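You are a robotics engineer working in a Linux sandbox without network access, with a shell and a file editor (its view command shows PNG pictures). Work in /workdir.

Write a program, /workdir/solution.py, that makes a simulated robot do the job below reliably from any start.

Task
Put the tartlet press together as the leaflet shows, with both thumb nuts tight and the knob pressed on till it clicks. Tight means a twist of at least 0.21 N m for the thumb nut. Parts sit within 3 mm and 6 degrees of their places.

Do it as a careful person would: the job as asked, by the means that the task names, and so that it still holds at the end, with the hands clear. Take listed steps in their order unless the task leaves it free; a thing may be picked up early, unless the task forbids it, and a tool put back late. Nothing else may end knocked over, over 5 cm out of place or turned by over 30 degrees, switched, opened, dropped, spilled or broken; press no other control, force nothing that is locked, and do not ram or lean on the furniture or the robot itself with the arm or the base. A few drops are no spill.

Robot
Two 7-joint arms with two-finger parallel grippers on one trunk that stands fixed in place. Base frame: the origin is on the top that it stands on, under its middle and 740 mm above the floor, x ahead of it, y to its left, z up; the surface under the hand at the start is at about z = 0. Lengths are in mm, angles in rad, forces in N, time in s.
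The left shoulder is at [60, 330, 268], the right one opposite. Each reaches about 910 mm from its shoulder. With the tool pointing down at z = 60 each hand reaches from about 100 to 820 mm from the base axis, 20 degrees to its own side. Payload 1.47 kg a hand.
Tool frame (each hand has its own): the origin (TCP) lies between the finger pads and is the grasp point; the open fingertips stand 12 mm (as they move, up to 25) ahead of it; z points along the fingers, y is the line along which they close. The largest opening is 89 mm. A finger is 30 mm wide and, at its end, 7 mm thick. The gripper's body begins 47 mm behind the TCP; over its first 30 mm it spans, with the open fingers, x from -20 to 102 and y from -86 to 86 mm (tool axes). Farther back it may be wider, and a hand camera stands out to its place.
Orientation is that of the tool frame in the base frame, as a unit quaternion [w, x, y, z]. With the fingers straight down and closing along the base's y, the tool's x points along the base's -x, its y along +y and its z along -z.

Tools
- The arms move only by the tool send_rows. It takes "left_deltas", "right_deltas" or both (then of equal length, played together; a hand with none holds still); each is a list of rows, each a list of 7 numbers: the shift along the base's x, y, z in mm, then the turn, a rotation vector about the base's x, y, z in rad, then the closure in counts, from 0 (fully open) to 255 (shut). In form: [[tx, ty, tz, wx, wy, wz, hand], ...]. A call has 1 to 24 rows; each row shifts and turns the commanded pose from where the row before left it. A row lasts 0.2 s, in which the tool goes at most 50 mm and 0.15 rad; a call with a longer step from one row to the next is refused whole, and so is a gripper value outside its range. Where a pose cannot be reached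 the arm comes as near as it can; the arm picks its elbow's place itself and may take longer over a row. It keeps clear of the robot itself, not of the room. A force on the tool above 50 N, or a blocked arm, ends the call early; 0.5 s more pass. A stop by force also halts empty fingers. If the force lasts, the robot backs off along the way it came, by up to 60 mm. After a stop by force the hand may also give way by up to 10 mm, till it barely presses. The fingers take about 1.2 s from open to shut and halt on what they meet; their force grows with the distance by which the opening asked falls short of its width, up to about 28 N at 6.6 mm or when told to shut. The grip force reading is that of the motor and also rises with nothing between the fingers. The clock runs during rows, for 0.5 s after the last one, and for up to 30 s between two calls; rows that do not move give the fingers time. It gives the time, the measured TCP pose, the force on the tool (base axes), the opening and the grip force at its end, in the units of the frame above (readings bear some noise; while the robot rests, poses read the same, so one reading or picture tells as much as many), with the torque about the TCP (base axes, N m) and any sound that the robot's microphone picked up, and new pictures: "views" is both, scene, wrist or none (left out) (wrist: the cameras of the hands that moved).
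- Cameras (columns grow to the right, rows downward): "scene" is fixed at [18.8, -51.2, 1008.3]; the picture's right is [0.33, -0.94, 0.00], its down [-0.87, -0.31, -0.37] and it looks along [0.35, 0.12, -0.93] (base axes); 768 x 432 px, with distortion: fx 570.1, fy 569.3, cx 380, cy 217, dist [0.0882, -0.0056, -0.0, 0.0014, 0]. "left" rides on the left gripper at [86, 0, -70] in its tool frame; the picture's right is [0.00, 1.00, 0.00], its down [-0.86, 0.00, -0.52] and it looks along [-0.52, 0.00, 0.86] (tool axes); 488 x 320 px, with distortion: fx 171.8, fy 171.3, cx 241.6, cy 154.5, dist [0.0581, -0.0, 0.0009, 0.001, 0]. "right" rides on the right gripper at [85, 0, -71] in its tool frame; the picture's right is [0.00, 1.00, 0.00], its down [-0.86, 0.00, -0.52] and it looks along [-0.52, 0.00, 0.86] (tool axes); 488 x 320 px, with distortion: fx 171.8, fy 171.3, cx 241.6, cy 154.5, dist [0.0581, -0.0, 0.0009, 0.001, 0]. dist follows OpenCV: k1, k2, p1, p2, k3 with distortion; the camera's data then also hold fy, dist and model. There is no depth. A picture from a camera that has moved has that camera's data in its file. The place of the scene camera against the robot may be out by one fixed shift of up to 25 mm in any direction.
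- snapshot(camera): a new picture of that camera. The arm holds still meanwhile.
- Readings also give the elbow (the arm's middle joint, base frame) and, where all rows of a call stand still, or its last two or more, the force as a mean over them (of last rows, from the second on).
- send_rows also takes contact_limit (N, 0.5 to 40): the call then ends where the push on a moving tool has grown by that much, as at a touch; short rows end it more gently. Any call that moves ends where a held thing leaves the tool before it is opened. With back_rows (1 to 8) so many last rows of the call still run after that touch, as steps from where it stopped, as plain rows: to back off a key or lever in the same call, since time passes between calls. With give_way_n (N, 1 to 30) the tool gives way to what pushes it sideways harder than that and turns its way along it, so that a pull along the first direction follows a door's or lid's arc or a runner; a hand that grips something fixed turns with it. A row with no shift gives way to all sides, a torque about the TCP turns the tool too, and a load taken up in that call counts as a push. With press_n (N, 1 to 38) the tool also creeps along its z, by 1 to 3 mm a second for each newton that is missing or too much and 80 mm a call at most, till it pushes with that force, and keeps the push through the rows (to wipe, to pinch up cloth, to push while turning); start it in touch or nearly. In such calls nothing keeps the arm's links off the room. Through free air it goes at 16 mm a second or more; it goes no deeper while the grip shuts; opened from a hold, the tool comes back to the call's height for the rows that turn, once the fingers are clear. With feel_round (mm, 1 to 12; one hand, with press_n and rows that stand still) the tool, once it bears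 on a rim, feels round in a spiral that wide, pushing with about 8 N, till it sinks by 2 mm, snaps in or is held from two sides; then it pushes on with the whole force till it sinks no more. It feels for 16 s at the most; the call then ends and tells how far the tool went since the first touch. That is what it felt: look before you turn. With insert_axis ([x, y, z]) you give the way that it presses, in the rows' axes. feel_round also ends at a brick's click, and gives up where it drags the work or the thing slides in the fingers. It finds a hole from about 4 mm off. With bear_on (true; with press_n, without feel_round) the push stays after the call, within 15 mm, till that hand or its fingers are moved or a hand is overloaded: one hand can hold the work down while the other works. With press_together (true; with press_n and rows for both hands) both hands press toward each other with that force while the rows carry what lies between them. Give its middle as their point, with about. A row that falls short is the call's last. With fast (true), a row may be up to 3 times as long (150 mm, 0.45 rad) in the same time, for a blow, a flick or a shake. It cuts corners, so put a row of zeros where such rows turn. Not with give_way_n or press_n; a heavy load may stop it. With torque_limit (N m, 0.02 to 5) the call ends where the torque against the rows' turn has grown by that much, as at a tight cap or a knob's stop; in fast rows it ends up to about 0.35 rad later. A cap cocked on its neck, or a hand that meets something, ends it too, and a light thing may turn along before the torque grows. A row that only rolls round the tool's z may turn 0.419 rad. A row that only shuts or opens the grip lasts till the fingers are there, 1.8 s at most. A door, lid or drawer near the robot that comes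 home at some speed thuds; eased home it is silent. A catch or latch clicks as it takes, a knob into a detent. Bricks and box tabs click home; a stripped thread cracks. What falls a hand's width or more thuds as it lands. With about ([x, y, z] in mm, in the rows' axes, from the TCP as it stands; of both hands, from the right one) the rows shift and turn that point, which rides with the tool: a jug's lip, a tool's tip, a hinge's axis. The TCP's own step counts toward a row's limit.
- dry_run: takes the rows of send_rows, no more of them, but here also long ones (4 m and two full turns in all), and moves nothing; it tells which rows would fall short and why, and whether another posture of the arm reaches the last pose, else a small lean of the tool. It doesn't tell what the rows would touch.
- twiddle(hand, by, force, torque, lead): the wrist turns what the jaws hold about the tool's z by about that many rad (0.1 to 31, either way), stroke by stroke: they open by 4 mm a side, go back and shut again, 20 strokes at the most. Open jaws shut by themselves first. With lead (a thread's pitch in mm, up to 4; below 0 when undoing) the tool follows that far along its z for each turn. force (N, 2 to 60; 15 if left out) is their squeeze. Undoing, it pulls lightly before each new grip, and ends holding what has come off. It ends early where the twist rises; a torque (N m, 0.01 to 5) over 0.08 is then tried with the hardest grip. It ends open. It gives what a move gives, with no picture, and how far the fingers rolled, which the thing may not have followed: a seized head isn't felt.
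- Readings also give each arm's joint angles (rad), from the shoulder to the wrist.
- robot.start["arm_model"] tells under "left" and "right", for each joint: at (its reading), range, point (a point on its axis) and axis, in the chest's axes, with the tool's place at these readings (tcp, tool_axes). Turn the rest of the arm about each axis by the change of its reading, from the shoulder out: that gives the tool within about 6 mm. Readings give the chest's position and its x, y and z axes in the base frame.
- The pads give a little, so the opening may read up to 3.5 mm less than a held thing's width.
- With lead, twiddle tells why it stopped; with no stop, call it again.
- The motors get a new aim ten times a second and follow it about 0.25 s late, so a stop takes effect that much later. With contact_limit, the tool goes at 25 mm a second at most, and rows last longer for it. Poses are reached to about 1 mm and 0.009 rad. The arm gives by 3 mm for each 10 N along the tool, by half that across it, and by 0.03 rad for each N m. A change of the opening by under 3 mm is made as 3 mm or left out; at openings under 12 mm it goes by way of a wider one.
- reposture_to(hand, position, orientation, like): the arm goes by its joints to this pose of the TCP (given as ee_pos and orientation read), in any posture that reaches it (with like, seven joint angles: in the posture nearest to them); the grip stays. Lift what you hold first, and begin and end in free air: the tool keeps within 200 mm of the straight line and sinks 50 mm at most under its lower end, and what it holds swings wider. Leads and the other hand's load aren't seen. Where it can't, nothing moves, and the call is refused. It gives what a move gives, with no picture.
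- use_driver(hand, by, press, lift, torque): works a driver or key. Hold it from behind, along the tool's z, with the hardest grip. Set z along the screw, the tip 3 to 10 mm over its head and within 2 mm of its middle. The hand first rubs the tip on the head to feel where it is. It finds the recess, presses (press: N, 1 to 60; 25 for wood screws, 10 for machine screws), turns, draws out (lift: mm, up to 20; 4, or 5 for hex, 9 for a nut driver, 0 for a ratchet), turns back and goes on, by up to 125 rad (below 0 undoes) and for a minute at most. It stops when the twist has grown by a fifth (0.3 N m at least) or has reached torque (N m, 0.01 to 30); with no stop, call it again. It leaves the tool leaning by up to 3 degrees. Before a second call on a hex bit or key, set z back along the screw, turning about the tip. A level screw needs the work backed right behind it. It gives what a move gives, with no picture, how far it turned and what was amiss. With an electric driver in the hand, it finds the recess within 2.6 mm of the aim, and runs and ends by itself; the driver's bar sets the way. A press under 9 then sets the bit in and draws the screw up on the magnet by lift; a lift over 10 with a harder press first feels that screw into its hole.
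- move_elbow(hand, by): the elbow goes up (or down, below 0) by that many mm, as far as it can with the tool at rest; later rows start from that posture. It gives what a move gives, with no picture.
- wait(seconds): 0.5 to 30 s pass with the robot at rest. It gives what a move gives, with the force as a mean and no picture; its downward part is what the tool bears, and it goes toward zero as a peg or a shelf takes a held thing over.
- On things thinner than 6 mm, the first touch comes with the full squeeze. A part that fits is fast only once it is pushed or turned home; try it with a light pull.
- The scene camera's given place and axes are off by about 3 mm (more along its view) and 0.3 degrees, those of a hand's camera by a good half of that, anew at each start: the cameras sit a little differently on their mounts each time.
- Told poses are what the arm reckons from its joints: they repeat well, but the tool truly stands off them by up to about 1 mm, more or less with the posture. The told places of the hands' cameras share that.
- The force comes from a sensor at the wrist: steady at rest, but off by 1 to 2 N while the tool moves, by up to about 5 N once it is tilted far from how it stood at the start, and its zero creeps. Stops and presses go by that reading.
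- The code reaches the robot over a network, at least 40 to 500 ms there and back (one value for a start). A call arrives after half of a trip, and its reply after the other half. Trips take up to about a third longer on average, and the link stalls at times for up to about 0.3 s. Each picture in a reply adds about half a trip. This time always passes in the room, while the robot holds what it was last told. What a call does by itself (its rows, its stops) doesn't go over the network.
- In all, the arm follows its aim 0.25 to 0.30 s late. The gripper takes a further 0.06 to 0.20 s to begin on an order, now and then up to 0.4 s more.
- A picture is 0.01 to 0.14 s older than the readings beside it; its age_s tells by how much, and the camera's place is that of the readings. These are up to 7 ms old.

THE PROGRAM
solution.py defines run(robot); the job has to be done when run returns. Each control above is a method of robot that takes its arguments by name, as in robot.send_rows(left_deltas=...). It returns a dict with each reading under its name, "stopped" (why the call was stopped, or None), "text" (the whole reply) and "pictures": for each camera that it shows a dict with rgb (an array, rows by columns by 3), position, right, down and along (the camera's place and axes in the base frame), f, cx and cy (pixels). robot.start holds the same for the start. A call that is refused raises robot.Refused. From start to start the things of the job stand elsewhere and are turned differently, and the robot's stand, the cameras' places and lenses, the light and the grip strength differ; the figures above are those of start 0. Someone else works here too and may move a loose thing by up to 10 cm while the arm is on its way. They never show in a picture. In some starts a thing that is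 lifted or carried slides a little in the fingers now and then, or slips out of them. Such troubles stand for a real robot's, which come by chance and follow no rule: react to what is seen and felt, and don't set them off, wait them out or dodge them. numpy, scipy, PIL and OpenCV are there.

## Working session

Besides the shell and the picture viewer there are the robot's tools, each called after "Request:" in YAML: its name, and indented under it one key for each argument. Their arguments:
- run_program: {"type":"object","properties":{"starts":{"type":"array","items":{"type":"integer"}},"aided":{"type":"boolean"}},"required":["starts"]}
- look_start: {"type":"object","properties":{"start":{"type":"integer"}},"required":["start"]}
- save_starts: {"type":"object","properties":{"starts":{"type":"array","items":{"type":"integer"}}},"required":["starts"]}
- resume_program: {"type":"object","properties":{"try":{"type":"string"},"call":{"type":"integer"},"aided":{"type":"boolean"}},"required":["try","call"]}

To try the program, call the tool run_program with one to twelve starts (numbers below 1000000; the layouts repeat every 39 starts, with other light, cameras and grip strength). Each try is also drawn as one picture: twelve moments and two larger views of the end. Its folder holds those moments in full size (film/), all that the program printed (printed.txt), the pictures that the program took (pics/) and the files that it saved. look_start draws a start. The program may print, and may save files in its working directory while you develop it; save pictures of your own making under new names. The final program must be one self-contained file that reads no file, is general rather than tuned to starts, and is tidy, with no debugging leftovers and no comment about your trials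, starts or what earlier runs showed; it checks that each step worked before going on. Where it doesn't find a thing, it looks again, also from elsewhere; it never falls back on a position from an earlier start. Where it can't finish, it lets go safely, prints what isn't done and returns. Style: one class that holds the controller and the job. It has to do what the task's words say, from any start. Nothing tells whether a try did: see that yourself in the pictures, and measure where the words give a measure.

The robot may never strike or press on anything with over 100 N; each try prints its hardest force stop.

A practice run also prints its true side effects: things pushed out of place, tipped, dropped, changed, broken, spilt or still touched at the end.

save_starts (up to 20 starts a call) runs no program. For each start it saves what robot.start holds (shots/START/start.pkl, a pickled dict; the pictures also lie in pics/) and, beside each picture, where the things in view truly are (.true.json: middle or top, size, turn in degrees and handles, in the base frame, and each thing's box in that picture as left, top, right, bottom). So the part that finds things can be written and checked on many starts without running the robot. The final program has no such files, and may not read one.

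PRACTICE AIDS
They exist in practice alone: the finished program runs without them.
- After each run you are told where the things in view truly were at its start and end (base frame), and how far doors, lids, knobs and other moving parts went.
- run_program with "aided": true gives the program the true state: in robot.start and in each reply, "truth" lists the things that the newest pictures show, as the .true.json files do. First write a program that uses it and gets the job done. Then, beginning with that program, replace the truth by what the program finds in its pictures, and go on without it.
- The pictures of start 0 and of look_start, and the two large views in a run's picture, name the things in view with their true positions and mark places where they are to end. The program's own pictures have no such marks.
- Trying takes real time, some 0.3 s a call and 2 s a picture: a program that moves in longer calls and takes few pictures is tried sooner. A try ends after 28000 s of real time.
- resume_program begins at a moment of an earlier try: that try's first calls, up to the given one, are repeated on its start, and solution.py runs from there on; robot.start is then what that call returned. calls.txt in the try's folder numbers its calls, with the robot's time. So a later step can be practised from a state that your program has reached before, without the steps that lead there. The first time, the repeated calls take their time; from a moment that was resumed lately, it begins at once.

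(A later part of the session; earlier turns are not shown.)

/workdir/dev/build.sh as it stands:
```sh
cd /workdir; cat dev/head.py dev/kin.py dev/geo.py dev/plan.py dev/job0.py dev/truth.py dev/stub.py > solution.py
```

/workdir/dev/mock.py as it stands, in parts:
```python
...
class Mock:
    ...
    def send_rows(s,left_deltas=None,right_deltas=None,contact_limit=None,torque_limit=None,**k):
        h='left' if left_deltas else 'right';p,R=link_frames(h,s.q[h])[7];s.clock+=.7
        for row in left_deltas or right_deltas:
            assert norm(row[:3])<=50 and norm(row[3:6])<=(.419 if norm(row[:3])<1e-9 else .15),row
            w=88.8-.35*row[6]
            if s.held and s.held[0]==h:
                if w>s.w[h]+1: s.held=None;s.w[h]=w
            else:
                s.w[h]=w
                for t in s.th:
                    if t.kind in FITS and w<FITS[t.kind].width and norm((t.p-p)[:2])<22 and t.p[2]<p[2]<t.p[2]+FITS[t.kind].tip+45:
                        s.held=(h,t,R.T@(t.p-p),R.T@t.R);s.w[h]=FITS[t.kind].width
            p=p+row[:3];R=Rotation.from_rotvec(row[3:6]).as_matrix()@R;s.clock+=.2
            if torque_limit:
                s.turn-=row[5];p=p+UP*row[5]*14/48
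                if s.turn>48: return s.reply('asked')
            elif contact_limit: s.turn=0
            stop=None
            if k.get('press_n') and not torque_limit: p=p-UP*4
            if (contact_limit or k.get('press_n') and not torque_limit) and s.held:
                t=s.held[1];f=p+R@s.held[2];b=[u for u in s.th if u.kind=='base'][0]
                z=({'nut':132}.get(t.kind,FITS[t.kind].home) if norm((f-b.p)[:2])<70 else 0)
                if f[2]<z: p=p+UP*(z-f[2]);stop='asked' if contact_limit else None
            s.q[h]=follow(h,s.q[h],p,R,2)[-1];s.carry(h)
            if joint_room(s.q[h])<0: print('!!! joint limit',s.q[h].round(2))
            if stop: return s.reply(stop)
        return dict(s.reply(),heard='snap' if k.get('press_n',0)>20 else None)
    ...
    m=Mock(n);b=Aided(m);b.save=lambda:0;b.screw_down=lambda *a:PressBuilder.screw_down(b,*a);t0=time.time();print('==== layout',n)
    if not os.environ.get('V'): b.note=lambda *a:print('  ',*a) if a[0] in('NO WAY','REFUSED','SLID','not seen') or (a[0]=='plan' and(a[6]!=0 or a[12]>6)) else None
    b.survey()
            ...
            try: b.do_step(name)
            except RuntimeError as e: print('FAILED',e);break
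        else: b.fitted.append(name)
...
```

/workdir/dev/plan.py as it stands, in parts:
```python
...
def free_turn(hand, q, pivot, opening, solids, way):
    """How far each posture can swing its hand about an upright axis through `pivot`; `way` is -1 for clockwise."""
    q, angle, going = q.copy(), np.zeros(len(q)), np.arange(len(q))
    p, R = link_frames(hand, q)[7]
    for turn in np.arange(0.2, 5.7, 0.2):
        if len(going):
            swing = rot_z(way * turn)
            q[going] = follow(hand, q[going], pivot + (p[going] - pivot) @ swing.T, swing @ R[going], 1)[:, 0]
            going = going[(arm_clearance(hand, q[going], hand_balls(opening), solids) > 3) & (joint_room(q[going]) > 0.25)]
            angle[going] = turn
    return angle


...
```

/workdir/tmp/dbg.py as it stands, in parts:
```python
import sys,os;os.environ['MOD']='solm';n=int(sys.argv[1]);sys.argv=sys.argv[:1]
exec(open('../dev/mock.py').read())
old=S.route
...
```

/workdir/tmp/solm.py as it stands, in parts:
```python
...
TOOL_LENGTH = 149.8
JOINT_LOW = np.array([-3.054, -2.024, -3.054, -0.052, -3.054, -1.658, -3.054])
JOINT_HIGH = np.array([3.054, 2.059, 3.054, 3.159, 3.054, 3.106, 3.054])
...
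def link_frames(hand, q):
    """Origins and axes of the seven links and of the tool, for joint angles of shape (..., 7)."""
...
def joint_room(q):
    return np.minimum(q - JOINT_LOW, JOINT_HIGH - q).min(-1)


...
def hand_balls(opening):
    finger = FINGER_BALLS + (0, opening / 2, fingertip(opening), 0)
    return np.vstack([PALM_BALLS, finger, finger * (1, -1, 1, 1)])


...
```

```bash
cd /workdir; python - <<'EOF'
s=open('dev/kin.py').read()
s=s.replace("JOINT_LOW = np.array([-3.054, -2.024, -3.054, -0.052, -3.054, -1.658, -3.054])","JOINT_LOW = np.array([-3.054, -2.024, -3.054, 0.4, -3.054, -1.658, -3.054])  # the elbow is straight at 0.4")
open('dev/kin.py','w').write(s)
s=open('dev/plan.py').read()
s=s.replace("""    p, R = link_frames(hand, q)[7]
    for turn""","""    (p, R), balls = link_frames(hand, q)[7], hand_balls(opening) - (0, 0, 4, 0)
    for turn""").replace("q[going], hand_balls(opening), solids) > 3","q[going], balls, solids) > 3")
open('dev/plan.py','w').write(s)
s=open('dev/mock.py').read()
s=s.replace("if joint_room(s.q[h])<0: print('!!! joint limit',s.q[h].round(2))","if joint_room(s.q[h])<0: raise SystemError(f'joint limit {s.q[h].round(2)}')")
s=s.replace("except RuntimeError as e","except (RuntimeError,SystemError) as e").replace("(a[6]!=0 or a[12]>6)","(a[6] not in(0,.4) or a[12]>5)")
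s=s.replace("print('  ',*a) if","print('  ',*a[:7],*a[9:]) if")
open('dev/mock.py','w').write(s)
EOF
sh dev/build.sh; cp solution.py tmp/solm.py; cd tmp; (MOD=solm python ../dev/mock.py $(seq 0 19) > m1.txt 2>&1 & MOD=solm python ../dev/mock.py $(seq 20 38) > m2.txt 2>&1; wait); cat m1.txt m2.txt | tr -s ' ' | tr '\n' '|' | sed 's/|====/\n/g; s/plan //g; s/yaw [-0-9.]* //g' | cut -c1-420 | head -60
```

```text
==== layout 0| clock 569 calls 302 cpu 22
 layout 1| clock 540 calls 292 cpu 20
 layout 2| clock 480 calls 259 cpu 15
 layout 3| clock 499 calls 273 cpu 16
 layout 4| left [ 55. -78. 31.] lean -0.6 rise 190 cost -0.2| left [365. 89. 31.] lean -0.6 rise 150 cost -0.5| clock 614 calls 323 cpu 22
 layout 5| clock 551 calls 297 cpu 15
 layout 6| clock 548 calls 296 cpu 15
 layout 7| clock 510 calls 272 cpu 15
 layout 8| clock 537 calls 285 cpu 15
 layout 9| right [-90. 79. 39.] lean -0.6 rise 190 cost 0.1| right [319. 4. 39.] lean -0.6 rise 150 cost -0.7| clock 595 calls 317 cpu 17
 layout 10| clock 536 calls 292 cpu 17
 layout 11| clock 493 calls 263 cpu 13
 layout 12| right [85. 63. 39.] lean -0.6 rise 190 cost -0.5| right [364. -46. 39.] lean -0.6 rise 150 cost -0.7| clock 552 calls 303 cpu 19
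 layout 13| clock 554 calls 298 cpu 24
 layout 14| left [105. -60. 27.] lean 0.0 rise 190 cost 5.4| clock 518 calls 286 cpu 26
 layout 15| right [78. 69. 39.] lean -0.6 rise 190 cost -0.4| right [318. 3. 39.] lean -0.6 rise 150 cost -0.7| clock 530 calls 288 cpu 20
 layout 16| clock 545 calls 295 cpu 27
 layout 17| clock 561 calls 302 cpu 17
 layout 18| clock 645 calls 368 cpu 16
 layout 19| clock 560 calls 300 cpu 18
 layout 20| clock 532 calls 290 cpu 20
 layout 21| left [279. 165. 27.] lean 0.0 rise 190 cost 6.7| left [175. 286. 144.] lean 0.0 rise 75 cost 6.2| clock 583 calls 362 cpu 13
 layout 22| clock 512 calls 284 cpu 15
 layout 23| clock 539 calls 295 cpu 18
 layout 24| clock 580 calls 334 cpu 15
 layout 25| clock 533 calls 291 cpu 15
 layout 26| left [-60. -68. 31.] lean -0.6 rise 70 cost 1.6| left [269. -50. 31.] lean -0.6 rise 150 cost -0.5| right [110. 4. 39.] lean -0.6 rise 190 cost 0.0| right [268. -41. 39.] lean -0.6 rise 150 cost -0.6| clock 614 calls 330 cpu 20
 layout 27| left [106. -15. 31.] lean -0.3 rise 190 cost 1.2| left [405. 90. 31.] lean -0.3 rise 150 cost -1.0| clock 590 calls 321 cpu 23
 layout 28| clock 538 calls 292 cpu 18
 layout 29| left [224. 525. 89.] lean 0.0 rise 190 cost 5.1| left [153. 167. 30.] lean -0.25 rise 190 cost 7.4| left [161. 309. 147.] lean -0.25 rise 35 cost 5.6| right [103. 44. 39.] lean -0.6 rise 190 cost -0.6| right [319. -1. 39.] lean -0.6 rise 150 cost -0.8| clock 790 calls 435 cpu 24
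 layout 30| clock 583 calls 308 cpu 13
 layout 31| left [-37. 89. 27.] lean 0.0 rise 190 cost 6.2| left [-142. -81. 27.] lean 0.0 rise 110 cost 6.4| clock 572 calls 300 cpu 20
 layout 32| clock 544 calls 294 cpu 14
 layout 33| clock 527 calls 282 cpu 16
 layout 34| right [105. 44. 31.] lean -0.6 rise 190 cost -0.3| right [364. 41. 31.] lean -0.6 rise 150 cost -0.5| clock 586 calls 317 cpu 23
 layout 35| clock 505 calls 275 cpu 21
 layout 36| right [ 181. -400. 27.] lean 0.0 rise 190 cost 5.9| right [-68. -95. 38.] lean 0.0 rise 150 cost 5.3| clock 591 calls 324 cpu 20
 layout 37| clock 537 calls 291 cpu 19
 layout 38| clock 516 calls 278 cpu 14|
```

Request:
run_program:
  starts: [29,21,31,9,26,36,14,18,27,12,2,7]
  aided: true

```text
start 29: the program ran to its end; ended at 361 s after 172 calls; force stops 0; side effects: tp die is still touched; picture: runs/008_start29/film.png
truly, at the start (base frame, mm): tartlet press base middle [221.0, 322.0, 67.0], turned 12.0 degrees; press die middle [379.0, 324.0, 12.0], turned 154.0 degrees; fluted tartlet tin middle [383.0, 491.0, 11.0], turned -158.0 degrees; press punch middle [344.0, 202.0, 58.0], turned -87.0 degrees; spacer sleeve middle [210.0, 604.0, 52.0], turned -79.0 degrees; spacer sleeve middle [224.0, 525.0, 52.0], turned -79.0 degrees; press bridge middle [340.0, -85.0, 8.0], turned 171.0 degrees; guide bush middle [251.0, 123.0, 12.0], turned 141.0 degrees; stop ring middle [324.0, 108.0, 5.0], turned 154.0 degrees; thumb nut middle [386.0, 93.0, 7.0], turned -179.0 degrees; thumb nut middle [153.0, 167.0, 7.0], turned -157.0 degrees; palm knob middle [99.0, 42.0, 18.0], turned -61.0 degrees; peg rack middle [217.0, 565.0, 17.0], turned -79.0 degrees; leaflet middle [648.0, 307.0, 133.0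], turned -88.0 degrees
truly, at the end (base frame, mm): tartlet press base middle [221.0, 322.0, 67.0], turned 12.0 degrees; press die middle [221.0, 322.0, 149.0], turned -109.0 degrees; fluted tartlet tin middle [383.0, 491.0, 11.0], turned -158.0 degrees; press punch middle [344.0, 202.0, 58.0], turned -87.0 degrees; spacer sleeve middle [224.0, 525.0, 52.0], turned -79.0 degrees; press bridge middle [340.0, -85.0, 8.0], turned 171.0 degrees; guide bush middle [251.0, 123.0, 12.0], turned 141.0 degrees; stop ring middle [324.0, 108.0, 5.0], turned 154.0 degrees; thumb nut middle [386.0, 93.0, 7.0], turned -179.0 degrees; thumb nut middle [153.0, 167.0, 7.0], turned -157.0 degrees; palm knob middle [99.0, 42.0, 18.0], turned -61.0 degrees; peg rack middle [217.0, 565.0, 17.0], turned -79.0 degrees; leaflet middle [648.0, 307.0, 133.0], turned -88.0 degrees
-0.9   2.83  2.71 -0.53  0.12] rise 169 cost 1.2
[297|353]     {'contact_limit': 4} [222.6 321.  192. ] F [-0.8  0.3 -1.3] T [-0.04 -0.11  0.02] w 57.6  
[303|359]     {'contact_limit': 4} [222.6 321.  192. ] F [-0.7  0.3 -1.1] T [-0.06 -0.11  0.02] w 57.6  
[305|362]     {'contact_limit': 4} [222.6 321.  192. ] F [-0.9  0.3 -1.2] T [-0.04 -0.13  0.02] w 57.6  
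[306|363]     {'press_n': 6} [222.7 321.1 191.6] F [-0.8  0.3 -1.2] T [-0.06 -0.13  0.01] w 57.6  
[307|364]     {'press_n': 6} [222.5 321.1 187. ] F [-0.8  0.3 -1.1] T [-0.05 -0.12  0.01] w 57.6  
[312|370]     {'press_n': 6} [222.9 320.8 138.9] F [-0.7  0.3 -1.1] T [-0.05 -0.1   0.01] w 57.6  
[314|371]     {'press_n': 6} [223.1 321.  134.3] F [-0.8  0.4 -1. ] T [-0.07 -0.11  0.02] w 57.6  
[319|376]     {'press_n': 6} [222.9 320.8  89. ] F [-0.8  0.3 -1.2] T [-0.05 -0.11  0.02] w 57.6  
[320|378]     {'press_n': 6} [223.2 320.7  85.6] F [-0.6  0.  -1. ] T [-0.02 -0.1   0.02] w 57.6  
[321|380]     {'press_n': 6} [222.9 320.9  82.8] F [-0.7  0.1 -1. ] T [-0.02 -0.1   0.01] w 57.6  
[322|381]     {'press_n': 6} [223.  321.1  80.6] F [-0.6  0.1 -1. ] T [-0.02 -0.09  0.01] w 57.6  
die: the part does not go in
[325|383] plan left [223. 321.  52.] yaw 2.62 lean 0.0 q [ 1.15 -0.27 -0.9   2.83  2.71 -0.53  0.12] rise 169 cost 1.2
[334|394]     {'contact_limit': 4} [222.8 321.4 192.3] F [-0.6  0.3 -0.9] T [-0.04 -0.09  0.01] w 57.6  
[339|399]     {'contact_limit': 4} [222.8 321.4 192.3] F [-0.7  0.3 -0.7] T [-0.05 -0.1   0.01] w 57.6  
[342|401]     {'contact_limit': 4} [222.8 321.4 192.3] F [-0.6  0.3 -0.8] T [-0.05 -0.09  0.01] w 57.6  
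[343|402]     {'press_n': 6} [222.9 321.1 191. ] F [-0.7  0.4 -0.9] T [-0.05 -0.1   0.02] w 57.6  
[344|402]     {'press_n': 6} [222.7 321.2 187.3] F [-0.3  0.2 -0.6] T [-0.03 -0.06  0.02] w 57.6  
[349|407]     {'press_n': 6} [223.3 320.9 140.4] F [-0.7  0.4 -0.9] T [-0.05 -0.11  0.02] w 57.6  
[350|408]     {'press_n': 6} [222.9 320.9 137. ] F [-0.5  0.4 -1.2] T [-0.07 -0.07  0.02] w 57.6  
[356|412]     {'press_n': 6} [222.7 321.   91.9] F [-0.7  0.5 -0.8] T [-0.07 -0.11  0.02] w 57.6  
[357|413]     {'press_n': 6} [223.3 321.   88.8] F [-0.8  0.3 -0.9] T [-0.05 -0.12  0.02] w 57.6  
[358|415]     {'press_n': 6} [223.  320.7  82.7] F [-0.8  0.4 -0.9] T [-0.06 -0.11  0.01] w 57.6  
[359|416]     {'press_n': 6} [223.  320.8  80.5] F [-0.7  0.4 -0.8] T [-0.05 -0.11  0.01] w 57.6  
die: the part does not go in
[361|417] GAVE UP the die could not be fitted
[361|417] end

start 21: the program ran to its end; ended at 775 s after 347 calls; force stops 0; side effects: tp nut0 is still touched; picture: runs/008_start21/film.png
truly, at the start (base frame, mm): tartlet press base middle [237.0, 281.0, 67.0], turned 175.0 degrees; press die middle [211.0, 487.0, 12.0], turned -60.0 degrees; fluted tartlet tin middle [-53.0, 581.0, 11.0], turned -164.0 degrees; press punch middle [308.0, 533.0, 58.0], turned 108.0 degrees; press bridge middle [195.0, 18.0, 8.0], turned -79.0 degrees; guide bush middle [406.0, 98.0, 12.0], turned -108.0 degrees; stop ring middle [225.0, -111.0, 5.0], turned -105.0 degrees; thumb nut middle [279.0, 165.0, 7.0], turned 176.0 degrees; thumb nut middle [96.0, 113.0, 7.0], turned 154.0 degrees; palm knob middle [35.0, 119.0, 18.0], turned 71.0 degrees; leaflet middle [504.0, 438.0, 133.0], turned -87.0 degrees
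truly, at the end (base frame, mm): tartlet press base middle [237.0, 281.0, 67.0], turned 175.0 degrees; press die middle [237.0, 282.0, 33.0], turned -180.0 degrees; fluted tartlet tin middle [237.0, 282.0, 44.0], turned 136.0 degrees; press punch middle [236.0, 282.0, 93.0], turned -12.0 degrees; spacer sleeve middle [175.0, 287.0, 61.0], turned -96.0 degrees; spacer sleeve middle [299.0, 275.0, 61.0], turned -111.0 degrees; press bridge middle [237.0, 281.0, 109.0], turned -5.0 degrees; guide bush middle [406.0, 98.0, 12.0], turned -108.0 degrees; stop ring middle [225.0, -111.0, 5.0], turned -105.0 degrees; thumb nut middle [175.0, 286.0, 220.0], turned -108.0 degrees; thumb nut middle [96.0, 113.0, 7.0], turned 154.0 degrees; palm knob middle [35.0, 119.0, 18.0], turned 71.0 degrees; leaflet middle [504.0, 438.0, 133.0], turned -87.0 degrees; peg rack middle [168.0, 628.0, 17.0], turned -80.0 degrees
[641|713]     {'feel_round': 5, 'press_n': 6} [175.8 286.8 207.2] F [ 0.   0.1 -0.1] T [-0.01  0.01  0.  ] w 27.6  
[642|714]     {'press_n': 6} [175.8 286.8 207.2] F [ 0.4 -0.1  0. ] T [ 0.02  0.06 -0.01] w 27.6  
[654|729]     {'feel_round': 5, 'press_n': 6} [175.8 286.8 207.2] F [ 0.   0.  -0.1] T [ 0.01  0.01 -0.01] w 27.6  
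[655|731]     {'press_n': 6} [175.8 286.8 207.2] F [ 0.2 -0.1  0. ] T [0.03 0.03 0.  ] w 27.6  
[668|746]     {'feel_round': 5, 'press_n': 6} [175.8 286.8 207.2] F [ 0.  -0.1 -0.5] T [ 0.02  0.01 -0.01] w 27.6  
[668|747]     {'press_n': 6} [175.8 286.8 207.2] F [-0.1 -0.4 -0.3] T [ 0.07 -0.01  0.  ] w 27.6  
[681|765]     {'feel_round': 5, 'press_n': 6} [175.8 286.8 207.2] F [ 0.3  0.1 -0.2] T [-0.01  0.05 -0.01] w 27.6  
[682|766]     {'press_n': 6} [175.8 286.8 207.2] F [ 0.2  0.1 -0.6] T [-0.01  0.04  0.  ] w 27.6  
[694|781]     {'feel_round': 5, 'press_n': 6} [175.8 286.8 207.2] F [ 0.2  0.3 -0.3] T [-0.04  0.04  0.  ] w 27.6  
nut 1: the part does not go in
[697|785] plan left [175. 286. 144.] yaw -0.0 lean 0.0 q [ 2.13  1.04 -2.44  2.92 -2.5  -1.22  2.28] rise 75 cost 6.2
[706|796]     {'contact_limit': 4} [175.5 286.1 213.3] F [ 0.1 -0.1 -0.3] T [ 0.02  0.02 -0.01] w 27.6  
[707|797]     {'contact_limit': 4} [175.5 286.1 213.3] F [ 0.2 -0.2 -0.1] T [ 0.02  0.04 -0.01] w 27.6  
[708|798]     {'press_n': 6} [175.5 286.2 213.1] F [ 0.  -0.1 -0.3] T [ 0.02  0.01 -0.02] w 27.6  
[720|816]     {'feel_round': 5, 'press_n': 6} [175.7 286.3 206.1] F [ 0.3  0.  -0.3] T [ 0.    0.05 -0.01] w 27.6  
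[721|817]     {'press_n': 6} [175.7 286.3 206.1] F [ 0.3  0.  -0.1] T [ 0.    0.05 -0.01] w 27.6  
[734|832]     {'feel_round': 5, 'press_n': 6} [175.7 286.3 206.1] F [ 0.   0.1 -0.5] T [-0.01  0.01 -0.01] w 27.6  
[735|833]     {'press_n': 6} [175.7 286.3 206.1] F [ 0.1  0.1 -0.4] T [-0.02  0.02 -0.01] w 27.6  
[747|849]     {'feel_round': 5, 'press_n': 6} [175.7 286.3 206.1] F [ 0.2  0.2 -0.3] T [-0.04  0.03 -0.01] w 27.6  
[748|850]     {'press_n': 6} [175.7 286.3 206.1] F [ 0.   0.1 -0.2] T [-0.02  0.   -0.01] w 27.6  
[761|867]     {'feel_round': 5, 'press_n': 6} [175.7 286.3 206.1] F [-0.1 -0.1 -0.2] T [ 0.01 -0.02 -0.01] w 27.6  
[761|868]     {'press_n': 6} [175.7 286.3 206.1] F [-0.1  0.1 -0.4] T [-0.02 -0.01 -0.01] w 27.6  
[774|882]     {'feel_round': 5, 'press_n': 6} [175.7 286.3 206.1] F [-0.1  0.1 -0.6] T [-0.02 -0.02 -0.01] w 27.6  
nut 1: the part does not go in
[775|884] GAVE UP the nut 1 could not be fitted
[775|884] end

start 31: the program ran to its end; ended at 203 s after 134 calls; force stops 0; side effects: none; picture: runs/008_start31/film.png
truly, at the start (base frame, mm): tartlet press base middle [501.0, 215.0, 67.0], turned -148.0 degrees; fluted tartlet tin middle [231.0, 38.0, 11.0], turned -19.0 degrees; press punch middle [262.0, 381.0, 58.0], turned -127.0 degrees; spacer sleeve middle [476.0, 383.0, 52.0], turned -137.0 degrees; spacer sleeve middle [418.0, 328.0, 52.0], turned -137.0 degrees; press bridge middle [75.0, 150.0, 8.0], turned -138.0 degrees; guide bush middle [126.0, 56.0, 12.0], turned 174.0 degrees; stop ring middle [-142.0, -81.0, 5.0], turned -150.0 degrees; thumb nut middle [158.0, -39.0, 7.0], turned -4.0 degrees; thumb nut middle [-37.0, 89.0, 7.0], turned 8.0 degrees; palm knob middle [305.0, -213.0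, 18.0], turned -14.0 degrees; leaflet middle [582.0, -41.0, 133.0], turned -138.0 degrees; peg rack middle [447.0, 355.0, 17.0], turned -137.0 degrees
truly, at the end (base frame, mm): tartlet press base middle [501.0, 215.0, 67.0], turned -148.0 degrees; press die middle [500.0, 214.0, 33.0], turned 69.0 degrees; fluted tartlet tin middle [501.0, 214.0, 44.0], turned 122.0 degrees; press punch middle [324.0, 445.0, 20.0], turned 13.0 degrees; spacer sleeve middle [476.0, 383.0, 52.0], turned -137.0 degrees; spacer sleeve middle [418.0, 328.0, 52.0], turned -137.0 degrees; press bridge middle [75.0, 150.0, 8.0], turned -138.0 degrees; guide bush middle [126.0, 56.0, 12.0], turned 174.0 degrees; stop ring middle [-142.0, -81.0, 5.0], turned -150.0 degrees; thumb nut middle [158.0, -39.0, 7.0], turned -4.0 degrees; thumb nut middle [-37.0, 89.0, 7.0], turned 8.0 degrees; palm knob middle [305.0, -213.0, 18.0], turned -14.0 degrees; peg rack middle [447.0, 355.0, 17.0], turned -137.0 degrees
 -0.28 -1.03  2.9   2.57 -0.45 -1.56] rise 190 cost 1.8
[99|95]     {'contact_limit': 4} [189.9 255.7  30.7] F [-0.4  0.1  0.3] T [-0.02 -0.05 -0.01] w 76.0  
[111|109] REFUSED it found no way there; nothing moved left [1.36, -0.53, -0.61, 2.45, 1.83, -0.47, -1.58] [1.2, -0.3, -0.69, 2.28, 0.89, 0.29, -1.56]
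[111|110] REFUSED it found no way there; nothing moved left [1.36, -0.53, -0.61, 2.45, 1.83, -0.47, -1.58] [1.28, -0.41, -0.64, 2.36, 1.36, -0.09, -1.57]
[121|120] plan left [501. 214.  51.] yaw -1.83 lean -0.01 q [ 0.9   0.32 -0.63  2.29  0.31  0.62 -1.8 ] rise 169 cost 0.4
[128|130]     {'contact_limit': 4} [501.1 213.6  55.5] F [-0.5 -0.1 -1.2] T [ 0.   -0.09 -0.02] w 57.6 stopped in row 5 (left hand): the force on the tool changed by as much as was asked; the commanded pose now li {'stopped in row 5 (left hand)': "the force on the tool changed by as much as was asked; the commanded pose now lies on the row's line, as far along as the tool got"}
[130|132]     {'press_n': 6} [500.3 214.2  51.7] F [-0.2  0.4 -1. ] T [ 0.   -0.08  0.  ] w 57.6  
[134|136] FITTED die [('die', [1.4, 0.3, 21.0], 0)]
[137|139] plan left [231.  38.  36.] yaw -2.36 lean 0.0 q [ 0.84 -0.01  0.2   2.72  0.01  0.43 -1.32] rise 190 cost -0.2
[149|149]     {'contact_limit': 4} [230.9  38.4  36.2] F [-0.9  0.   0.2] T [ 0.   -0.14 -0.01] w 72.0  
[160|159] plan left [501. 215.  70.] yaw -0.0 lean 0.0 q [ 0.75  0.24 -0.5   2.29  0.19  0.65  0.12] rise 157 cost 0.2
[168|169]     {'contact_limit': 4} [500.6 214.5  74.3] F [-0.6  0.1 -0.1] T [-0.02 -0.09 -0.01] w 53.5  
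[170|171]     {'press_n': 6} [501.5 214.1  69. ] F [-2.1  0.5  6.8] T [ 0.06  0.   -0.01] w 53.5  
[174|176] FITTED tin [('tin', [0.5, 0.8, 33.0], 0)]
[182|182] plan left [262. 381.  97.] yaw -2.09 lean 0.0 q [ 0.94 -0.31 -1.    2.64  2.74 -0.71  1.32] rise 190 cost 0.1
[191|189]     {'contact_limit': 4} [261.9 380.8  96.6] F [-0.2 -0.5  0.1] T [ 0.08 -0.04  0.  ] w 36.4  
[197|198]     {} [261.7 381.1 257.4] F [-0.1 -0.7  0.1] T [ 0.1  -0.01 -0.01] w 0.0 stopped in row 7 (left hand): the held thing left the tool; the commanded pose is now the measured one {'stopped in row 7 (left hand)': 'the held thing left the tool; the commanded pose is now the measured one'}
punch: the part slipped out of the fingers
[199|200] plan left [262. 381. 260.] yaw -2.62 lean 0.0 q [ 0.78 -0.58 -0.66  2.36  2.79 -1.28  0.84] rise 10 cost -0.3
[202|207] FOUND punch [324. 445.  20.] tilt 95 foot -10.0
[202|207] GAVE UP fallen
[202|208] end

start 9: the program ran to its end; ended at 781 s after 462 calls; force stops 0; side effects: none; picture: runs/008_start9/film.png
truly, at the start (base frame, mm): tartlet press base middle [319.0, 216.0, 67.0], turned -140.0 degrees; press die middle [277.0, 413.0, 12.0], turned 104.0 degrees; fluted tartlet tin middle [207.0, 341.0, 11.0], turned 165.0 degrees; press punch middle [508.0, 394.0, 58.0], turned -71.0 degrees; spacer sleeve middle [478.0, 533.0, 52.0], turned -164.0 degrees; spacer sleeve middle [401.0, 510.0, 52.0], turned -164.0 degrees; press bridge middle [158.0, 76.0, 8.0], turned 27.0 degrees; guide bush middle [-90.0, 74.0, 12.0], turned 156.0 degrees; stop ring middle [41.0, -166.0, 5.0], turned 176.0 degrees; thumb nut middle [62.0, 130.0, 7.0], turned -153.0 degrees; thumb nut middle [186.0, -105.0, 7.0], turned 51.0 degrees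; palm knob middle [68.0, 210.0, 18.0], turned -141.0 degrees; peg rack middle [439.0, 521.0, 17.0], turned -164.0 degrees; leaflet middle [631.0, 170.0, 133.0], turned -118.0 degrees
truly, at the end (base frame, mm): tartlet press base middle [319.0, 216.0, 67.0], turned -140.0 degrees; press die middle [319.0, 216.0, 33.0], turned 29.0 degrees; fluted tartlet tin middle [319.0, 216.0, 44.0], turned -164.0 degrees; press punch middle [319.0, 216.0, 93.0], turned -161.0 degrees; spacer sleeve middle [271.0, 176.0, 61.0], turned 164.0 degrees; press bridge middle [318.0, 216.0, 109.0], turned 40.0 degrees; guide bush middle [319.0, 215.0, 117.0], turned 97.0 degrees; stop ring middle [319.0, 215.0, 134.0], turned -169.0 degrees; thumb nut middle [271.0, 176.0, 124.0], turned -88.0 degrees; thumb nut middle [366.0, 256.0, 124.0], turned 58.0 degrees; palm knob middle [319.0, 216.0, 157.0], turned -66.0 degrees; leaflet middle [631.0, 170.0, 133.0], turned -118.0 degrees; peg rack middle [439.0, 521.0, 17.0], turned -164.0 degrees
     {'press_n': 6} [319.6 216.2 143.3] F [-2.  -4.6  8.4] T [-0.07  0.12  0.01] w 29.7  
[677|764] FITTED bush [('punch', [0.6, 0.8, 35.0], 0), ('bush', [0.0, 0.0, 105.0], 0)]
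[687|773] plan left [  41. -166.   27.] yaw -0.52 lean 0.0 q [ 1.62  0.41 -0.01  2.14  0.01  0.59  1.08] rise 190 cost 0.5
[698|781]     {'contact_limit': 4} [  40.9 -166.2   26.7] F [0.  0.1 0.1] T [-0.02  0.    0.01] w 42.0  
[710|795] plan left [319. 216. 155.] yaw -0.26 lean 0.0 q [ 0.78 -0.61 -0.37  2.77 -0.25  0.96  0.36] rise 82 cost 0.5
[719|807]     {'contact_limit': 4} [319.3 215.2 155.3] F [0.2 0.1 0.7] T [0.   0.06 0.01] w 24.0 stopped in row 14 (left hand): the force on the tool changed by as much as was asked; the commanded pose now l {'stopped in row 14 (left hand)': "the force on the tool changed by as much as was asked; the commanded pose now lies on the row's line, as far along as the tool got"}
[722|811] FITTED ring [('punch', [0.6, 0.8, 35.0], 0), ('ring', [0.6, 0.8, 128.0], 0)]
[732|819] plan left [ 68. 210.  38.] yaw -0.79 lean 0.0 q [ 2.34 -0.31 -0.6   2.98  2.74 -0.46 -1.8 ] rise 190 cost 1.4
[744|831]     {'contact_limit': 4} [ 68.5 211.   37.4] F [ 0.1 -0.3  0.6] T [0.03 0.02 0.  ] w 60.1  
[756|844] plan left [320. 216. 177.] yaw 0.52 lean -0.0 q [ 2.03 -0.49 -1.29  2.3   2.6  -1.06 -1.56] rise 72 cost -0.3
[765|857]     {'contact_limit': 4} [319.8 215.9 178.4] F [-0.4  0.1  1.8] T [-0.01  0.01  0.01] w 41.6 stopped in row 10 (left hand): the force on the tool changed by as much as was asked; the commanded pose now l {'stopped in row 10 (left hand)': "the force on the tool changed by as much as was asked; the commanded pose now lies on the row's line, as far along as the tool got"}
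[774|866]     {'contact_limit': 4} [319.  215.5 200.2] F [ 0.  -0.2  1.3] T [0.03 0.03 0.01] w 0.0 stopped in row 8 (left hand): the force on the tool changed by as much as was asked; the commanded pose now li {'stopped in row 8 (left hand)': "the force on the tool changed by as much as was asked; the commanded pose now lies on the row's line, as far along as the tool got"}
[775|871]     {'press_n': 12} [319.2 215.5 199.7] F [-0.3  0.1 10.7] T [-0.01  0.08  0.01] w 0.0  
[777|875]     {'press_n': 18} [319.5 215.2 199.4] F [-1.2  0.6 17.8] T [0.03 0.1  0.01] w 0.0  
[779|880]     {'press_n': 24} [319.3 214.9 198.4] F [-2.5  2.1 23.6] T [-0.01  0.2   0.01] w 0.0  {'heard': 'snap'}
[780|884] FITTED knob [('punch', [0.0, 0.0, 35.0], 0), ('knob', [0.0, 0.0, 140.0], 0)]
[780|884] end

start 26: the program ran to its end; ended at 553 s after 433 calls; force stops 0; side effects: none; picture: runs/008_start26/film.png
truly, at the start (base frame, mm): tartlet press base middle [353.0, 82.0, 67.0], turned 144.0 degrees; press die middle [187.0, 186.0, 12.0], turned 164.0 degrees; fluted tartlet tin middle [271.0, 371.0, 11.0], turned 7.0 degrees; press punch middle [298.0, 251.0, 58.0], turned -70.0 degrees; spacer sleeve middle [512.0, 343.0, 52.0], turned -157.0 degrees; spacer sleeve middle [438.0, 312.0, 52.0], turned -157.0 degrees; press bridge middle [324.0, -189.0, 8.0], turned -59.0 degrees; guide bush middle [-44.0, -130.0, 12.0], turned 81.0 degrees; stop ring middle [149.0, -134.0, 5.0], turned 170.0 degrees; thumb nut middle [146.0, -45.0, 7.0], turned 55.0 degrees; thumb nut middle [-60.0, -63.0, 7.0], turned -59.0 degrees; palm knob middle [106.0, 3.0, 18.0], turned 96.0 degrees; leaflet middle [613.0, -8.0, 133.0], turned -132.0 degrees; peg rack middle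 [475.0, 328.0, 17.0], turned -157.0 degrees
truly, at the end (base frame, mm): tartlet press base middle [353.0, 82.0, 67.0], turned 144.0 degrees; spacer sleeve middle [302.0, 118.0, 61.0], turned 158.0 degrees; press bridge middle [353.0, 81.0, 109.0], turned -36.0 degrees; guide bush middle [-44.0, -130.0, 12.0], turned 81.0 degrees; thumb nut middle [302.0, 118.0, 124.0], turned 88.0 degrees; thumb nut middle [-60.0, -63.0, 7.0], turned -59.0 degrees; palm knob middle [106.0, 3.0, 18.0], turned 96.0 degrees
pped in row 8 (left hand): the torque grew by the amount asked; the commanded pose is now the measured one {'stopped in row 8 (left hand)': 'the torque grew by the amount asked; the commanded pose is now the measured one'}
[430|484] undo 0.35 [87]
[434|491]     {'torque_limit': 0.5} [302.5 118.2 146.7] F [-0.2  0.5  0.4] T [ 0.06  0.08 -0.44] w 28.0  
[434|492] undo 0.5 [88]
[436|495]     {'torque_limit': 0.3} [302.7 118.5 146.7] F [-0.3  0.8  0.5] T [ 0.1  -0.08 -0.14] w 27.6 stopped in row 4 (left hand): the torque grew by the amount asked; the commanded pose is now the measured one {'stopped in row 4 (left hand)': 'the torque grew by the amount asked; the commanded pose is now the measured one'}
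[436|495] redo [88]
[439|498] FITTED nut 1 [('punch', [-0.8, -0.6, 35.0], 0), ('nut', [62.4, 0.9, 117.0], 0)]
[448|509] plan left [-60. -68.  31.] yaw -1.57 lean -0.6 q [ 1.36  0.64  0.5   1.85 -0.14  1.31  0.36] rise 70 cost 1.6
[456|517]     {'contact_limit': 4} [-60.  -68.4  59.7] F [-0.5  0.1  0. ] T [-0.01 -0.08 -0.02] w 46.8  
nut 2: the fingers did not close on the part
[467|527] plan left [-60. -68.  31.] yaw -1.57 lean -0.6 q [ 1.36  0.64  0.5   1.85 -0.14  1.31  0.36] rise 70 cost 1.6
[474|533]     {'contact_limit': 4} [-60.1 -68.1  60. ] F [-0.5  0.1  0.1] T [-0.01 -0.09 -0.03] w 47.2  
nut 2: the fingers did not close on the part
[485|543] plan left [-60. -68.  31.] yaw -1.57 lean -0.6 q [ 1.36  0.64  0.5   1.85 -0.14  1.31  0.36] rise 70 cost 1.6
[492|550]     {'contact_limit': 4} [-59.8 -68.6  59.8] F [-0.1  0.1  0. ] T [ 0.01 -0.04  0.01] w 46.3  
nut 2: the fingers did not close on the part
[503|558] plan left [-60. -68.  31.] yaw -1.57 lean -0.6 q [ 1.36  0.64  0.5   1.85 -0.14  1.31  0.36] rise 70 cost 1.6
[510|563]     {'contact_limit': 4} [-60.1 -68.1  60.1] F [-0.6  0.5  0.1] T [-0.04 -0.1  -0.03] w 46.3  
nut 2: the fingers did not close on the part
[521|572] plan left [-60. -68.  31.] yaw -1.57 lean -0.6 q [ 1.36  0.64  0.5   1.85 -0.14  1.31  0.36] rise 70 cost 1.6
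[527|578]     {'contact_limit': 4} [-60.  -68.5  59.5] F [-0.5  0.   0.6] T [-0.03 -0.08 -0.03] w 46.8  
nut 2: the fingers did not close on the part
[538|587] plan left [-60. -68.  31.] yaw -1.57 lean -0.6 q [ 1.36  0.64  0.5   1.85 -0.14  1.31  0.36] rise 70 cost 1.6
[545|594]     {'contact_limit': 4} [-60.1 -67.7  59.5] F [-0.5 -0.1  0.3] T [ 0.   -0.09 -0.02] w 46.3  
nut 2: the fingers did not close on the part
[552|599] GAVE UP the nut 2 could not be fitted
[552|599] end

start 36: the program ran to its end; ended at 135 s after 125 calls; force stops 0; side effects: none; picture: runs/008_start36/film.png
truly, at the start (base frame, mm): tartlet press base middle [319.0, -291.0, 67.0], turned 30.0 degrees; press die middle [158.0, -249.0, 12.0], turned -32.0 degrees; fluted tartlet tin middle [285.0, -496.0, 11.0], turned -113.0 degrees; press punch middle [463.0, -206.0, 58.0], turned 97.0 degrees; spacer sleeve middle [561.0, -477.0, 52.0], turned 152.0 degrees; spacer sleeve middle [490.0, -439.0, 52.0], turned 152.0 degrees; press bridge middle [32.0, -188.0, 8.0], turned -48.0 degrees; guide bush middle [-68.0, -95.0, 12.0], turned 120.0 degrees; stop ring middle [257.0, -73.0, 5.0], turned 5.0 degrees; thumb nut middle [123.0, 54.0, 7.0], turned 63.0 degrees; thumb nut middle [181.0, -400.0, 7.0], turned 156.0 degrees; leaflet middle [179.0, -608.0, 133.0], turned 134.0 degrees; peg rack middle [525.0, -458.0, 17.0], turned 152.0 degrees
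truly, at the end (base frame, mm): tartlet press base middle [319.0, -291.0, 67.0], turned 30.0 degrees; press die middle [158.0, -249.0, 12.0], turned -32.0 degrees; fluted tartlet tin middle [285.0, -496.0, 11.0], turned -113.0 degrees; press punch middle [463.0, -206.0, 58.0], turned 97.0 degrees; spacer sleeve middle [561.0, -477.0, 52.0], turned 152.0 degrees; spacer sleeve middle [490.0, -439.0, 52.0], turned 152.0 degrees; press bridge middle [32.0, -188.0, 8.0], turned -48.0 degrees; guide bush middle [-68.0, -95.0, 12.0], turned 120.0 degrees; stop ring middle [257.0, -73.0, 5.0], turned 5.0 degrees; thumb nut middle [123.0, 54.0, 7.0], turned 63.0 degrees; thumb nut middle [181.0, -400.0, 7.0], turned 156.0 degrees; palm knob middle [-94.0, -256.0, 18.0], turned 123.0 degrees; leaflet middle [179.0, -608.0, 133.0], turned 134.0 degrees
[14|14] plan right [ 300. -350.  380.] yaw 0.5 lean 0.4 q [-0.7  -1.07  0.13  2.45  0.47  1.58 -1.08] rise 10 cost -0.7
[18|18] plan right [ 200. -100.  380.] yaw -1.6 lean 0.4 q [-0.26 -0.84  0.87  1.94  0.25  1.98  2.04] rise 10 cost -1.0
[28|27] plan left [300. 350. 380.] yaw 0.5 lean 0.4 q [ 0.43 -1.11 -0.12  2.48 -0.41  1.5   0.84] rise 10 cost -0.8
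[30|31] plan left [200. 100. 380.] yaw 1.1 lean 0.4 q [ 0.52 -0.58  0.53  2.06 -0.07  1.79  2.04] rise 10 cost -1.3
[34|35] plan left [-50. 550. 380.] yaw 2.9 lean 0.4 q [-0.66 -1.12 -0.38  2.33 -0.77  2.01  1.8 ] rise 10 cost -0.8
[34|36] things ['base', 'bridge', 'bush', 'die', 'knob', 'nut 1', 'nut 2', 'punch', 'rack', 'ring', 'sleeve 1', 'sleeve 2', 'tin']
[44|43] plan left [ 158. -249.   30.] yaw -0.26 lean 0.0 q [ 1.13  0.67  0.32  1.72 -0.28  0.79  1.32] rise 110 cost 2.4
[51|50]     {'contact_limit': 4} [ 158.4 -249.9  111.9] F [0.2 0.3 0.2] T [-0.04  0.04 -0.01] w 75.9  
die: the fingers did not close on the part
[60|58] plan left [ 158. -249.   30.] yaw -0.26 lean 0.0 q [ 1.13  0.67  0.32  1.72 -0.28  0.79  1.32] rise 110 cost 2.4
[66|66]     {'contact_limit': 4} [ 158.3 -249.6  113.1] F [-0.4  0.3 -0.1] T [-0.04 -0.06 -0.01] w 76.4  
die: the fingers did not close on the part
[75|75] plan left [ 158. -249.   30.] yaw -0.26 lean 0.0 q [ 1.13  0.67  0.32  1.72 -0.28  0.79  1.32] rise 110 cost 2.4
[81|82]     {'contact_limit': 4} [ 158.4 -248.4  111.5] F [-0.1  0.7  0. ] T [-0.1   0.   -0.01] w 76.4  
die: the fingers did not close on the part
[90|91] plan left [ 158. -249.   30.] yaw -0.26 lean 0.0 q [ 1.13  0.67  0.32  1.72 -0.28  0.79  1.32] rise 110 cost 2.4
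[96|97]     {'contact_limit': 4} [ 158.1 -249.   112.9] F [0.  0.5 0. ] T [-0.07  0.01 -0.01] w 76.4  
die: the fingers did not close on the part
[106|105] plan left [ 158. -249.   30.] yaw -0.26 lean 0.0 q [ 1.13  0.67  0.32  1.72 -0.28  0.79  1.32] rise 110 cost 2.4
[111|112]     {'contact_limit': 4} [ 158.  -248.8  113. ] F [0.1 0.2 0. ] T [-0.03  0.02 -0.01] w 75.9  
die: the fingers did not close on the part
[121|120] plan left [ 158. -249.   30.] yaw -0.26 lean 0.0 q [ 1.13  0.67  0.32  1.72 -0.28  0.79  1.32] rise 110 cost 2.4
[127|127]     {'contact_limit': 4} [ 157.7 -248.8  111.9] F [-0.4  0.1  0. ] T [-0.01 -0.05  0.  ] w 75.6  
die: the fingers did not close on the part
[135|134] GAVE UP the die could not be fitted
[135|134] end

start 14: the program ran to its end; ended at 667 s after 445 calls; force stops 0; side effects: none; picture: runs/008_start14/film.png
truly, at the start (base frame, mm): tartlet press base middle [328.0, 213.0, 67.0], turned -85.0 degrees; press die middle [438.0, 415.0, 12.0], turned -43.0 degrees; fluted tartlet tin middle [198.0, 94.0, 11.0], turned -67.0 degrees; press punch middle [458.0, 323.0, 58.0], turned 7.0 degrees; spacer sleeve middle [290.0, 470.0, 52.0], turned -94.0 degrees; spacer sleeve middle [285.0, 390.0, 52.0], turned -94.0 degrees; press bridge middle [326.0, -35.0, 8.0], turned -52.0 degrees; guide bush middle [252.0, -188.0, 12.0], turned -101.0 degrees; stop ring middle [105.0, -60.0, 5.0], turned -96.0 degrees; thumb nut middle [340.0, -168.0, 7.0], turned 108.0 degrees; thumb nut middle [373.0, -274.0, 7.0], turned -76.0 degrees; palm knob middle [568.0, 44.0, 18.0], turned -154.0 degrees; leaflet middle [638.0, 341.0, 133.0], turned -86.0 degrees; peg rack middle [288.0, 430.0, 17.0], turned -94.0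 degrees
truly, at the end (base frame, mm): tartlet press base middle [328.0, 213.0, 67.0], turned -85.0 degrees; press die middle [328.0, 214.0, 33.0], turned -148.0 degrees; fluted tartlet tin middle [328.0, 213.0, 44.0], turned -123.0 degrees; press punch middle [329.0, 212.0, 93.0], turned 22.0 degrees; spacer sleeve middle [333.0, 151.0, 61.0], turned -108.0 degrees; spacer sleeve middle [323.0, 274.0, 61.0], turned -76.0 degrees; press bridge middle [328.0, 213.0, 109.0], turned -85.0 degrees; guide bush middle [328.0, 213.0, 117.0], turned 20.0 degrees; stop ring middle [328.0, 213.0, 134.0], turned -34.0 degrees; thumb nut middle [333.0, 151.0, 124.0], turned 174.0 degrees; thumb nut middle [323.0, 275.0, 124.0], turned -145.0 degrees; palm knob middle [329.0, 213.0, 157.0], turned -124.0 degrees; peg rack middle [287.0, 430.0, 17.0], turned -94.0 degrees; leaflet middle [638.0, 341.0, 133.0], turned -86.0 degrees
82|690]     {'press_n': 6} [328.3 211.6 145.9] F [-0.1 -0.7  0.3] T [ 0.13 -0.03  0.01] w 29.3  
[583|693]     {'press_n': 6} [328.7 211.5 142.7] F [-1.4 -0.8  7. ] T [0.14 0.12 0.02] w 29.3  
[587|699] FITTED bush [('punch', [0.0, 0.0, 35.0], 0), ('bush', [0.0, 0.0, 105.0], 0)]
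[594|703] plan left [105. -60.  27.] yaw -1.57 lean 0.0 q [ 0.69  0.22  0.73  2.52 -0.32  0.47  0.12] rise 190 cost 5.4
[604|712]     {'contact_limit': 4} [106.  -59.8  26.7] F [-0.1 -0.9  0.6] T [ 0.16 -0.02  0.01] w 41.2  
[613|721] plan left [329. 213. 156.] yaw -0.52 lean -0.0 q [ 0.39 -0.53  0.02  2.74  0.01  0.93 -0.12] rise 82 cost 0.2
[621|733]     {'contact_limit': 4} [328.  212.3 156.5] F [ 0.  -0.7  1.3] T [0.15 0.03 0.01] w 24.1 stopped in row 14 (left hand): the force on the tool changed by as much as was asked; the commanded pose now l {'stopped in row 14 (left hand)': "the force on the tool changed by as much as was asked; the commanded pose now lies on the row's line, as far along as the tool got"}
[624|738] FITTED ring [('punch', [0.0, 0.0, 35.0], 0), ('ring', [0.0, 0.0, 128.0], 0)]
[628|741] plan left [568.  44.  38.] yaw -1.31 lean 0.0 q [ 0.58  0.62 -0.08  1.75  0.07  0.77 -0.84] rise 190 cost -0.6
[638|750]     {'contact_limit': 4} [568.2  44.   37.7] F [ 0.  -0.8  0.2] T [0.14 0.   0.01] w 60.0  
[647|759] plan left [328. 213. 177.] yaw -0.79 lean 0.0 q [ 0.44 -0.57 -0.03  2.71 -0.02  1.   -0.36] rise 72 cost -0.8
[654|770]     {'contact_limit': 4} [329.3 212.8 178.7] F [-0.3 -0.2  1. ] T [0.1  0.02 0.01] w 41.2 stopped in row 10 (left hand): the force on the tool changed by as much as was asked; the commanded pose now l {'stopped in row 10 (left hand)': "the force on the tool changed by as much as was asked; the commanded pose now lies on the row's line, as far along as the tool got"}
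[662|779]     {'contact_limit': 4} [327.8 212.7 200.6] F [ 0.3 -0.5  1.3] T [0.11 0.05 0.02] w 0.0 stopped in row 7 (left hand): the force on the tool changed by as much as was asked; the commanded pose now li {'stopped in row 7 (left hand)': "the force on the tool changed by as much as was asked; the commanded pose now lies on the row's line, as far along as the tool got"}
[663|783]     {'press_n': 12} [329.4 211.7 199.9] F [-0.6  0.  11.5] T [0.19 0.14 0.01] w 0.0  
[665|786]     {'press_n': 18} [329.9 211.7 198.8] F [-4.5  1.1 18.6] T [0.29 0.3  0.02] w 0.0  {'heard': 'snap'}
[666|790] FITTED knob [('punch', [1.1, 0.9, 35.0], 0), ('knob', [0.1, 1.0, 140.0], 0)]
[666|790] end

start 18: the program ran to its end; ended at 5194 s after 4256 calls; force stops 0; side effects: none; picture: runs/008_start18/film.png
truly, at the start (base frame, mm): tartlet press base middle [144.0, 160.0, 67.0], turned -88.0 degrees; press die middle [292.0, 240.0, 12.0], turned 4.0 degrees; fluted tartlet tin middle [428.0, 529.0, 11.0], turned 149.0 degrees; press punch middle [362.0, 121.0, 58.0], turned -41.0 degrees; spacer sleeve middle [298.0, 552.0, 52.0], turned -118.0 degrees; spacer sleeve middle [260.0, 481.0, 52.0], turned -118.0 degrees; press bridge middle [368.0, -18.0, 8.0], turned -126.0 degrees; guide bush middle [281.0, 112.0, 12.0], turned 103.0 degrees; stop ring middle [217.0, 27.0, 5.0], turned 71.0 degrees; thumb nut middle [394.0, 236.0, 7.0], turned -130.0 degrees; thumb nut middle [366.0, 379.0, 7.0], turned -66.0 degrees; palm knob middle [183.0, -154.0, 18.0], turned -33.0 degrees; leaflet middle [604.0, 328.0, 133.0], turned -94.0 degrees; peg rack middle [279.0, 517.0, 17.0], turned -118.0 degrees
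truly, at the end (base frame, mm): tartlet press base middle [143.0, 160.0, 67.0], turned -88.0 degrees; press die middle [143.0, 160.0, 33.0], turned -25.0 degrees; fluted tartlet tin middle [143.0, 160.0, 44.0], turned -17.0 degrees; press punch middle [143.0, 161.0, 93.0], turned 49.0 degrees; spacer sleeve middle [146.0, 98.0, 61.0], turned -162.0 degrees; spacer sleeve middle [141.0, 222.0, 61.0], turned -168.0 degrees; press bridge middle [144.0, 160.0, 109.0], turned -88.0 degrees; guide bush middle [281.0, 112.0, 12.0], turned 103.0 degrees; stop ring middle [217.0, 27.0, 5.0], turned 71.0 degrees; thumb nut middle [146.0, 98.0, 124.0], turned -175.0 degrees; thumb nut middle [141.0, 222.0, 124.0], turned 104.0 degrees; palm knob middle [183.0, -154.0, 18.0], turned -33.0 degrees; peg rack middle [279.0, 517.0, 17.0], turned -118.0 degrees
.3, 'press_n': 3} [140.8 221.8 147.3] F [-0.6 -1.7  1.6] T [ 0.24 -0.04  0.14] w 27.6  
[5078|6482]     {'torque_limit': 0.3, 'press_n': 3} [141.  221.8 147.2] F [ 0.3 -2.4  3.8] T [ 0.27 -0.03  0.09] w 27.6  
[5084|6492]     {'torque_limit': 0.3, 'press_n': 3} [140.9 221.7 146.6] F [-1.3 -1.7  1.3] T [ 0.21 -0.03  0.09] w 27.6  
[5090|6502]     {'torque_limit': 0.3, 'press_n': 3} [141.  222.2 146.9] F [ 0.1 -1.1  1.8] T [ 0.23 -0.07  0.09] w 27.6  
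[5096|6512]     {'torque_limit': 0.3, 'press_n': 3} [141.  222.2 147.4] F [ 0.  -2.   4.2] T [ 0.25 -0.06  0.13] w 27.6  
[5102|6521]     {'torque_limit': 0.3, 'press_n': 3} [141.  221.6 146.9] F [-1.3 -1.4  1.5] T [ 0.2  -0.01  0.09] w 27.6  
[5108|6528]     {'torque_limit': 0.3, 'press_n': 3} [140.9 222.1 147.4] F [-1.6 -1.1  1.7] T [ 0.26 -0.01  0.13] w 27.6  
[5114|6537]     {'torque_limit': 0.3, 'press_n': 3} [140.8 221.8 147. ] F [-1.3 -1.2  4. ] T [0.26 0.01 0.1 ] w 27.6  
[5121|6547]     {'torque_limit': 0.3, 'press_n': 3} [140.5 221.6 146.7] F [-1.1 -1.5  1.4] T [ 0.24 -0.04  0.14] w 27.6  
[5126|6556]     {'torque_limit': 0.3, 'press_n': 3} [141.1 222.1 146.9] F [ 2.5 -0.4  1.5] T [ 0.18 -0.07  0.07] w 27.6  
[5132|6565]     {'torque_limit': 0.3, 'press_n': 3} [140.8 221.8 147.3] F [-1.3 -1.5  1.6] T [0.17 0.   0.11] w 27.6  
[5138|6573]     {'torque_limit': 0.3, 'press_n': 3} [140.9 221.7 146.9] F [-0.7 -1.6  1.5] T [ 0.21 -0.03  0.07] w 27.6  
[5144|6582]     {'torque_limit': 0.3, 'press_n': 3} [141.1 221.6 146.5] F [ 0.  -1.8  1.5] T [ 0.21 -0.01  0.12] w 27.6  
[5150|6591]     {'torque_limit': 0.3, 'press_n': 3} [140.8 221.4 147.4] F [-4.  -3.1  1.7] T [ 0.2  -0.03  0.1 ] w 27.6  
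[5156|6601]     {'torque_limit': 0.3, 'press_n': 3} [140.8 221.9 147.1] F [-0.7 -1.1  1.7] T [ 0.24 -0.05  0.12] w 27.6  
[5162|6609]     {'torque_limit': 0.3, 'press_n': 3} [140.8 221.7 146.9] F [-0.4 -1.5  1.6] T [ 0.2  -0.07  0.08] w 27.6  
[5168|6616]     {'torque_limit': 0.3, 'press_n': 3} [140.8 221.8 146.8] F [-0.5 -1.6  1.4] T [ 0.17 -0.1   0.07] w 27.6  
[5174|6625]     {'torque_limit': 0.3, 'press_n': 3} [140.8 222.  147.2] F [ 1.6 -3.3  1.1] T [ 0.18 -0.05  0.09] w 27.6  
[5180|6632]     {'torque_limit': 0.3, 'press_n': 3} [140.9 222.1 147.6] F [-1.  -1.1  1.6] T [ 0.18 -0.07  0.1 ] w 27.6  
[5186|6639]     {'torque_limit': 0.3, 'press_n': 3} [141.  221.9 147.7] F [-0.4 -1.2  1.5] T [ 0.17 -0.06  0.07] w 27.6  
nut 2: the nut does not get tight
[5194|6649] GAVE UP the nut 2 could not be fitted
[5194|6649] end

start 27: the program ran to its end; ended at 850 s after 461 calls; force stops 0; side effects: none; picture: runs/008_start27/film.png
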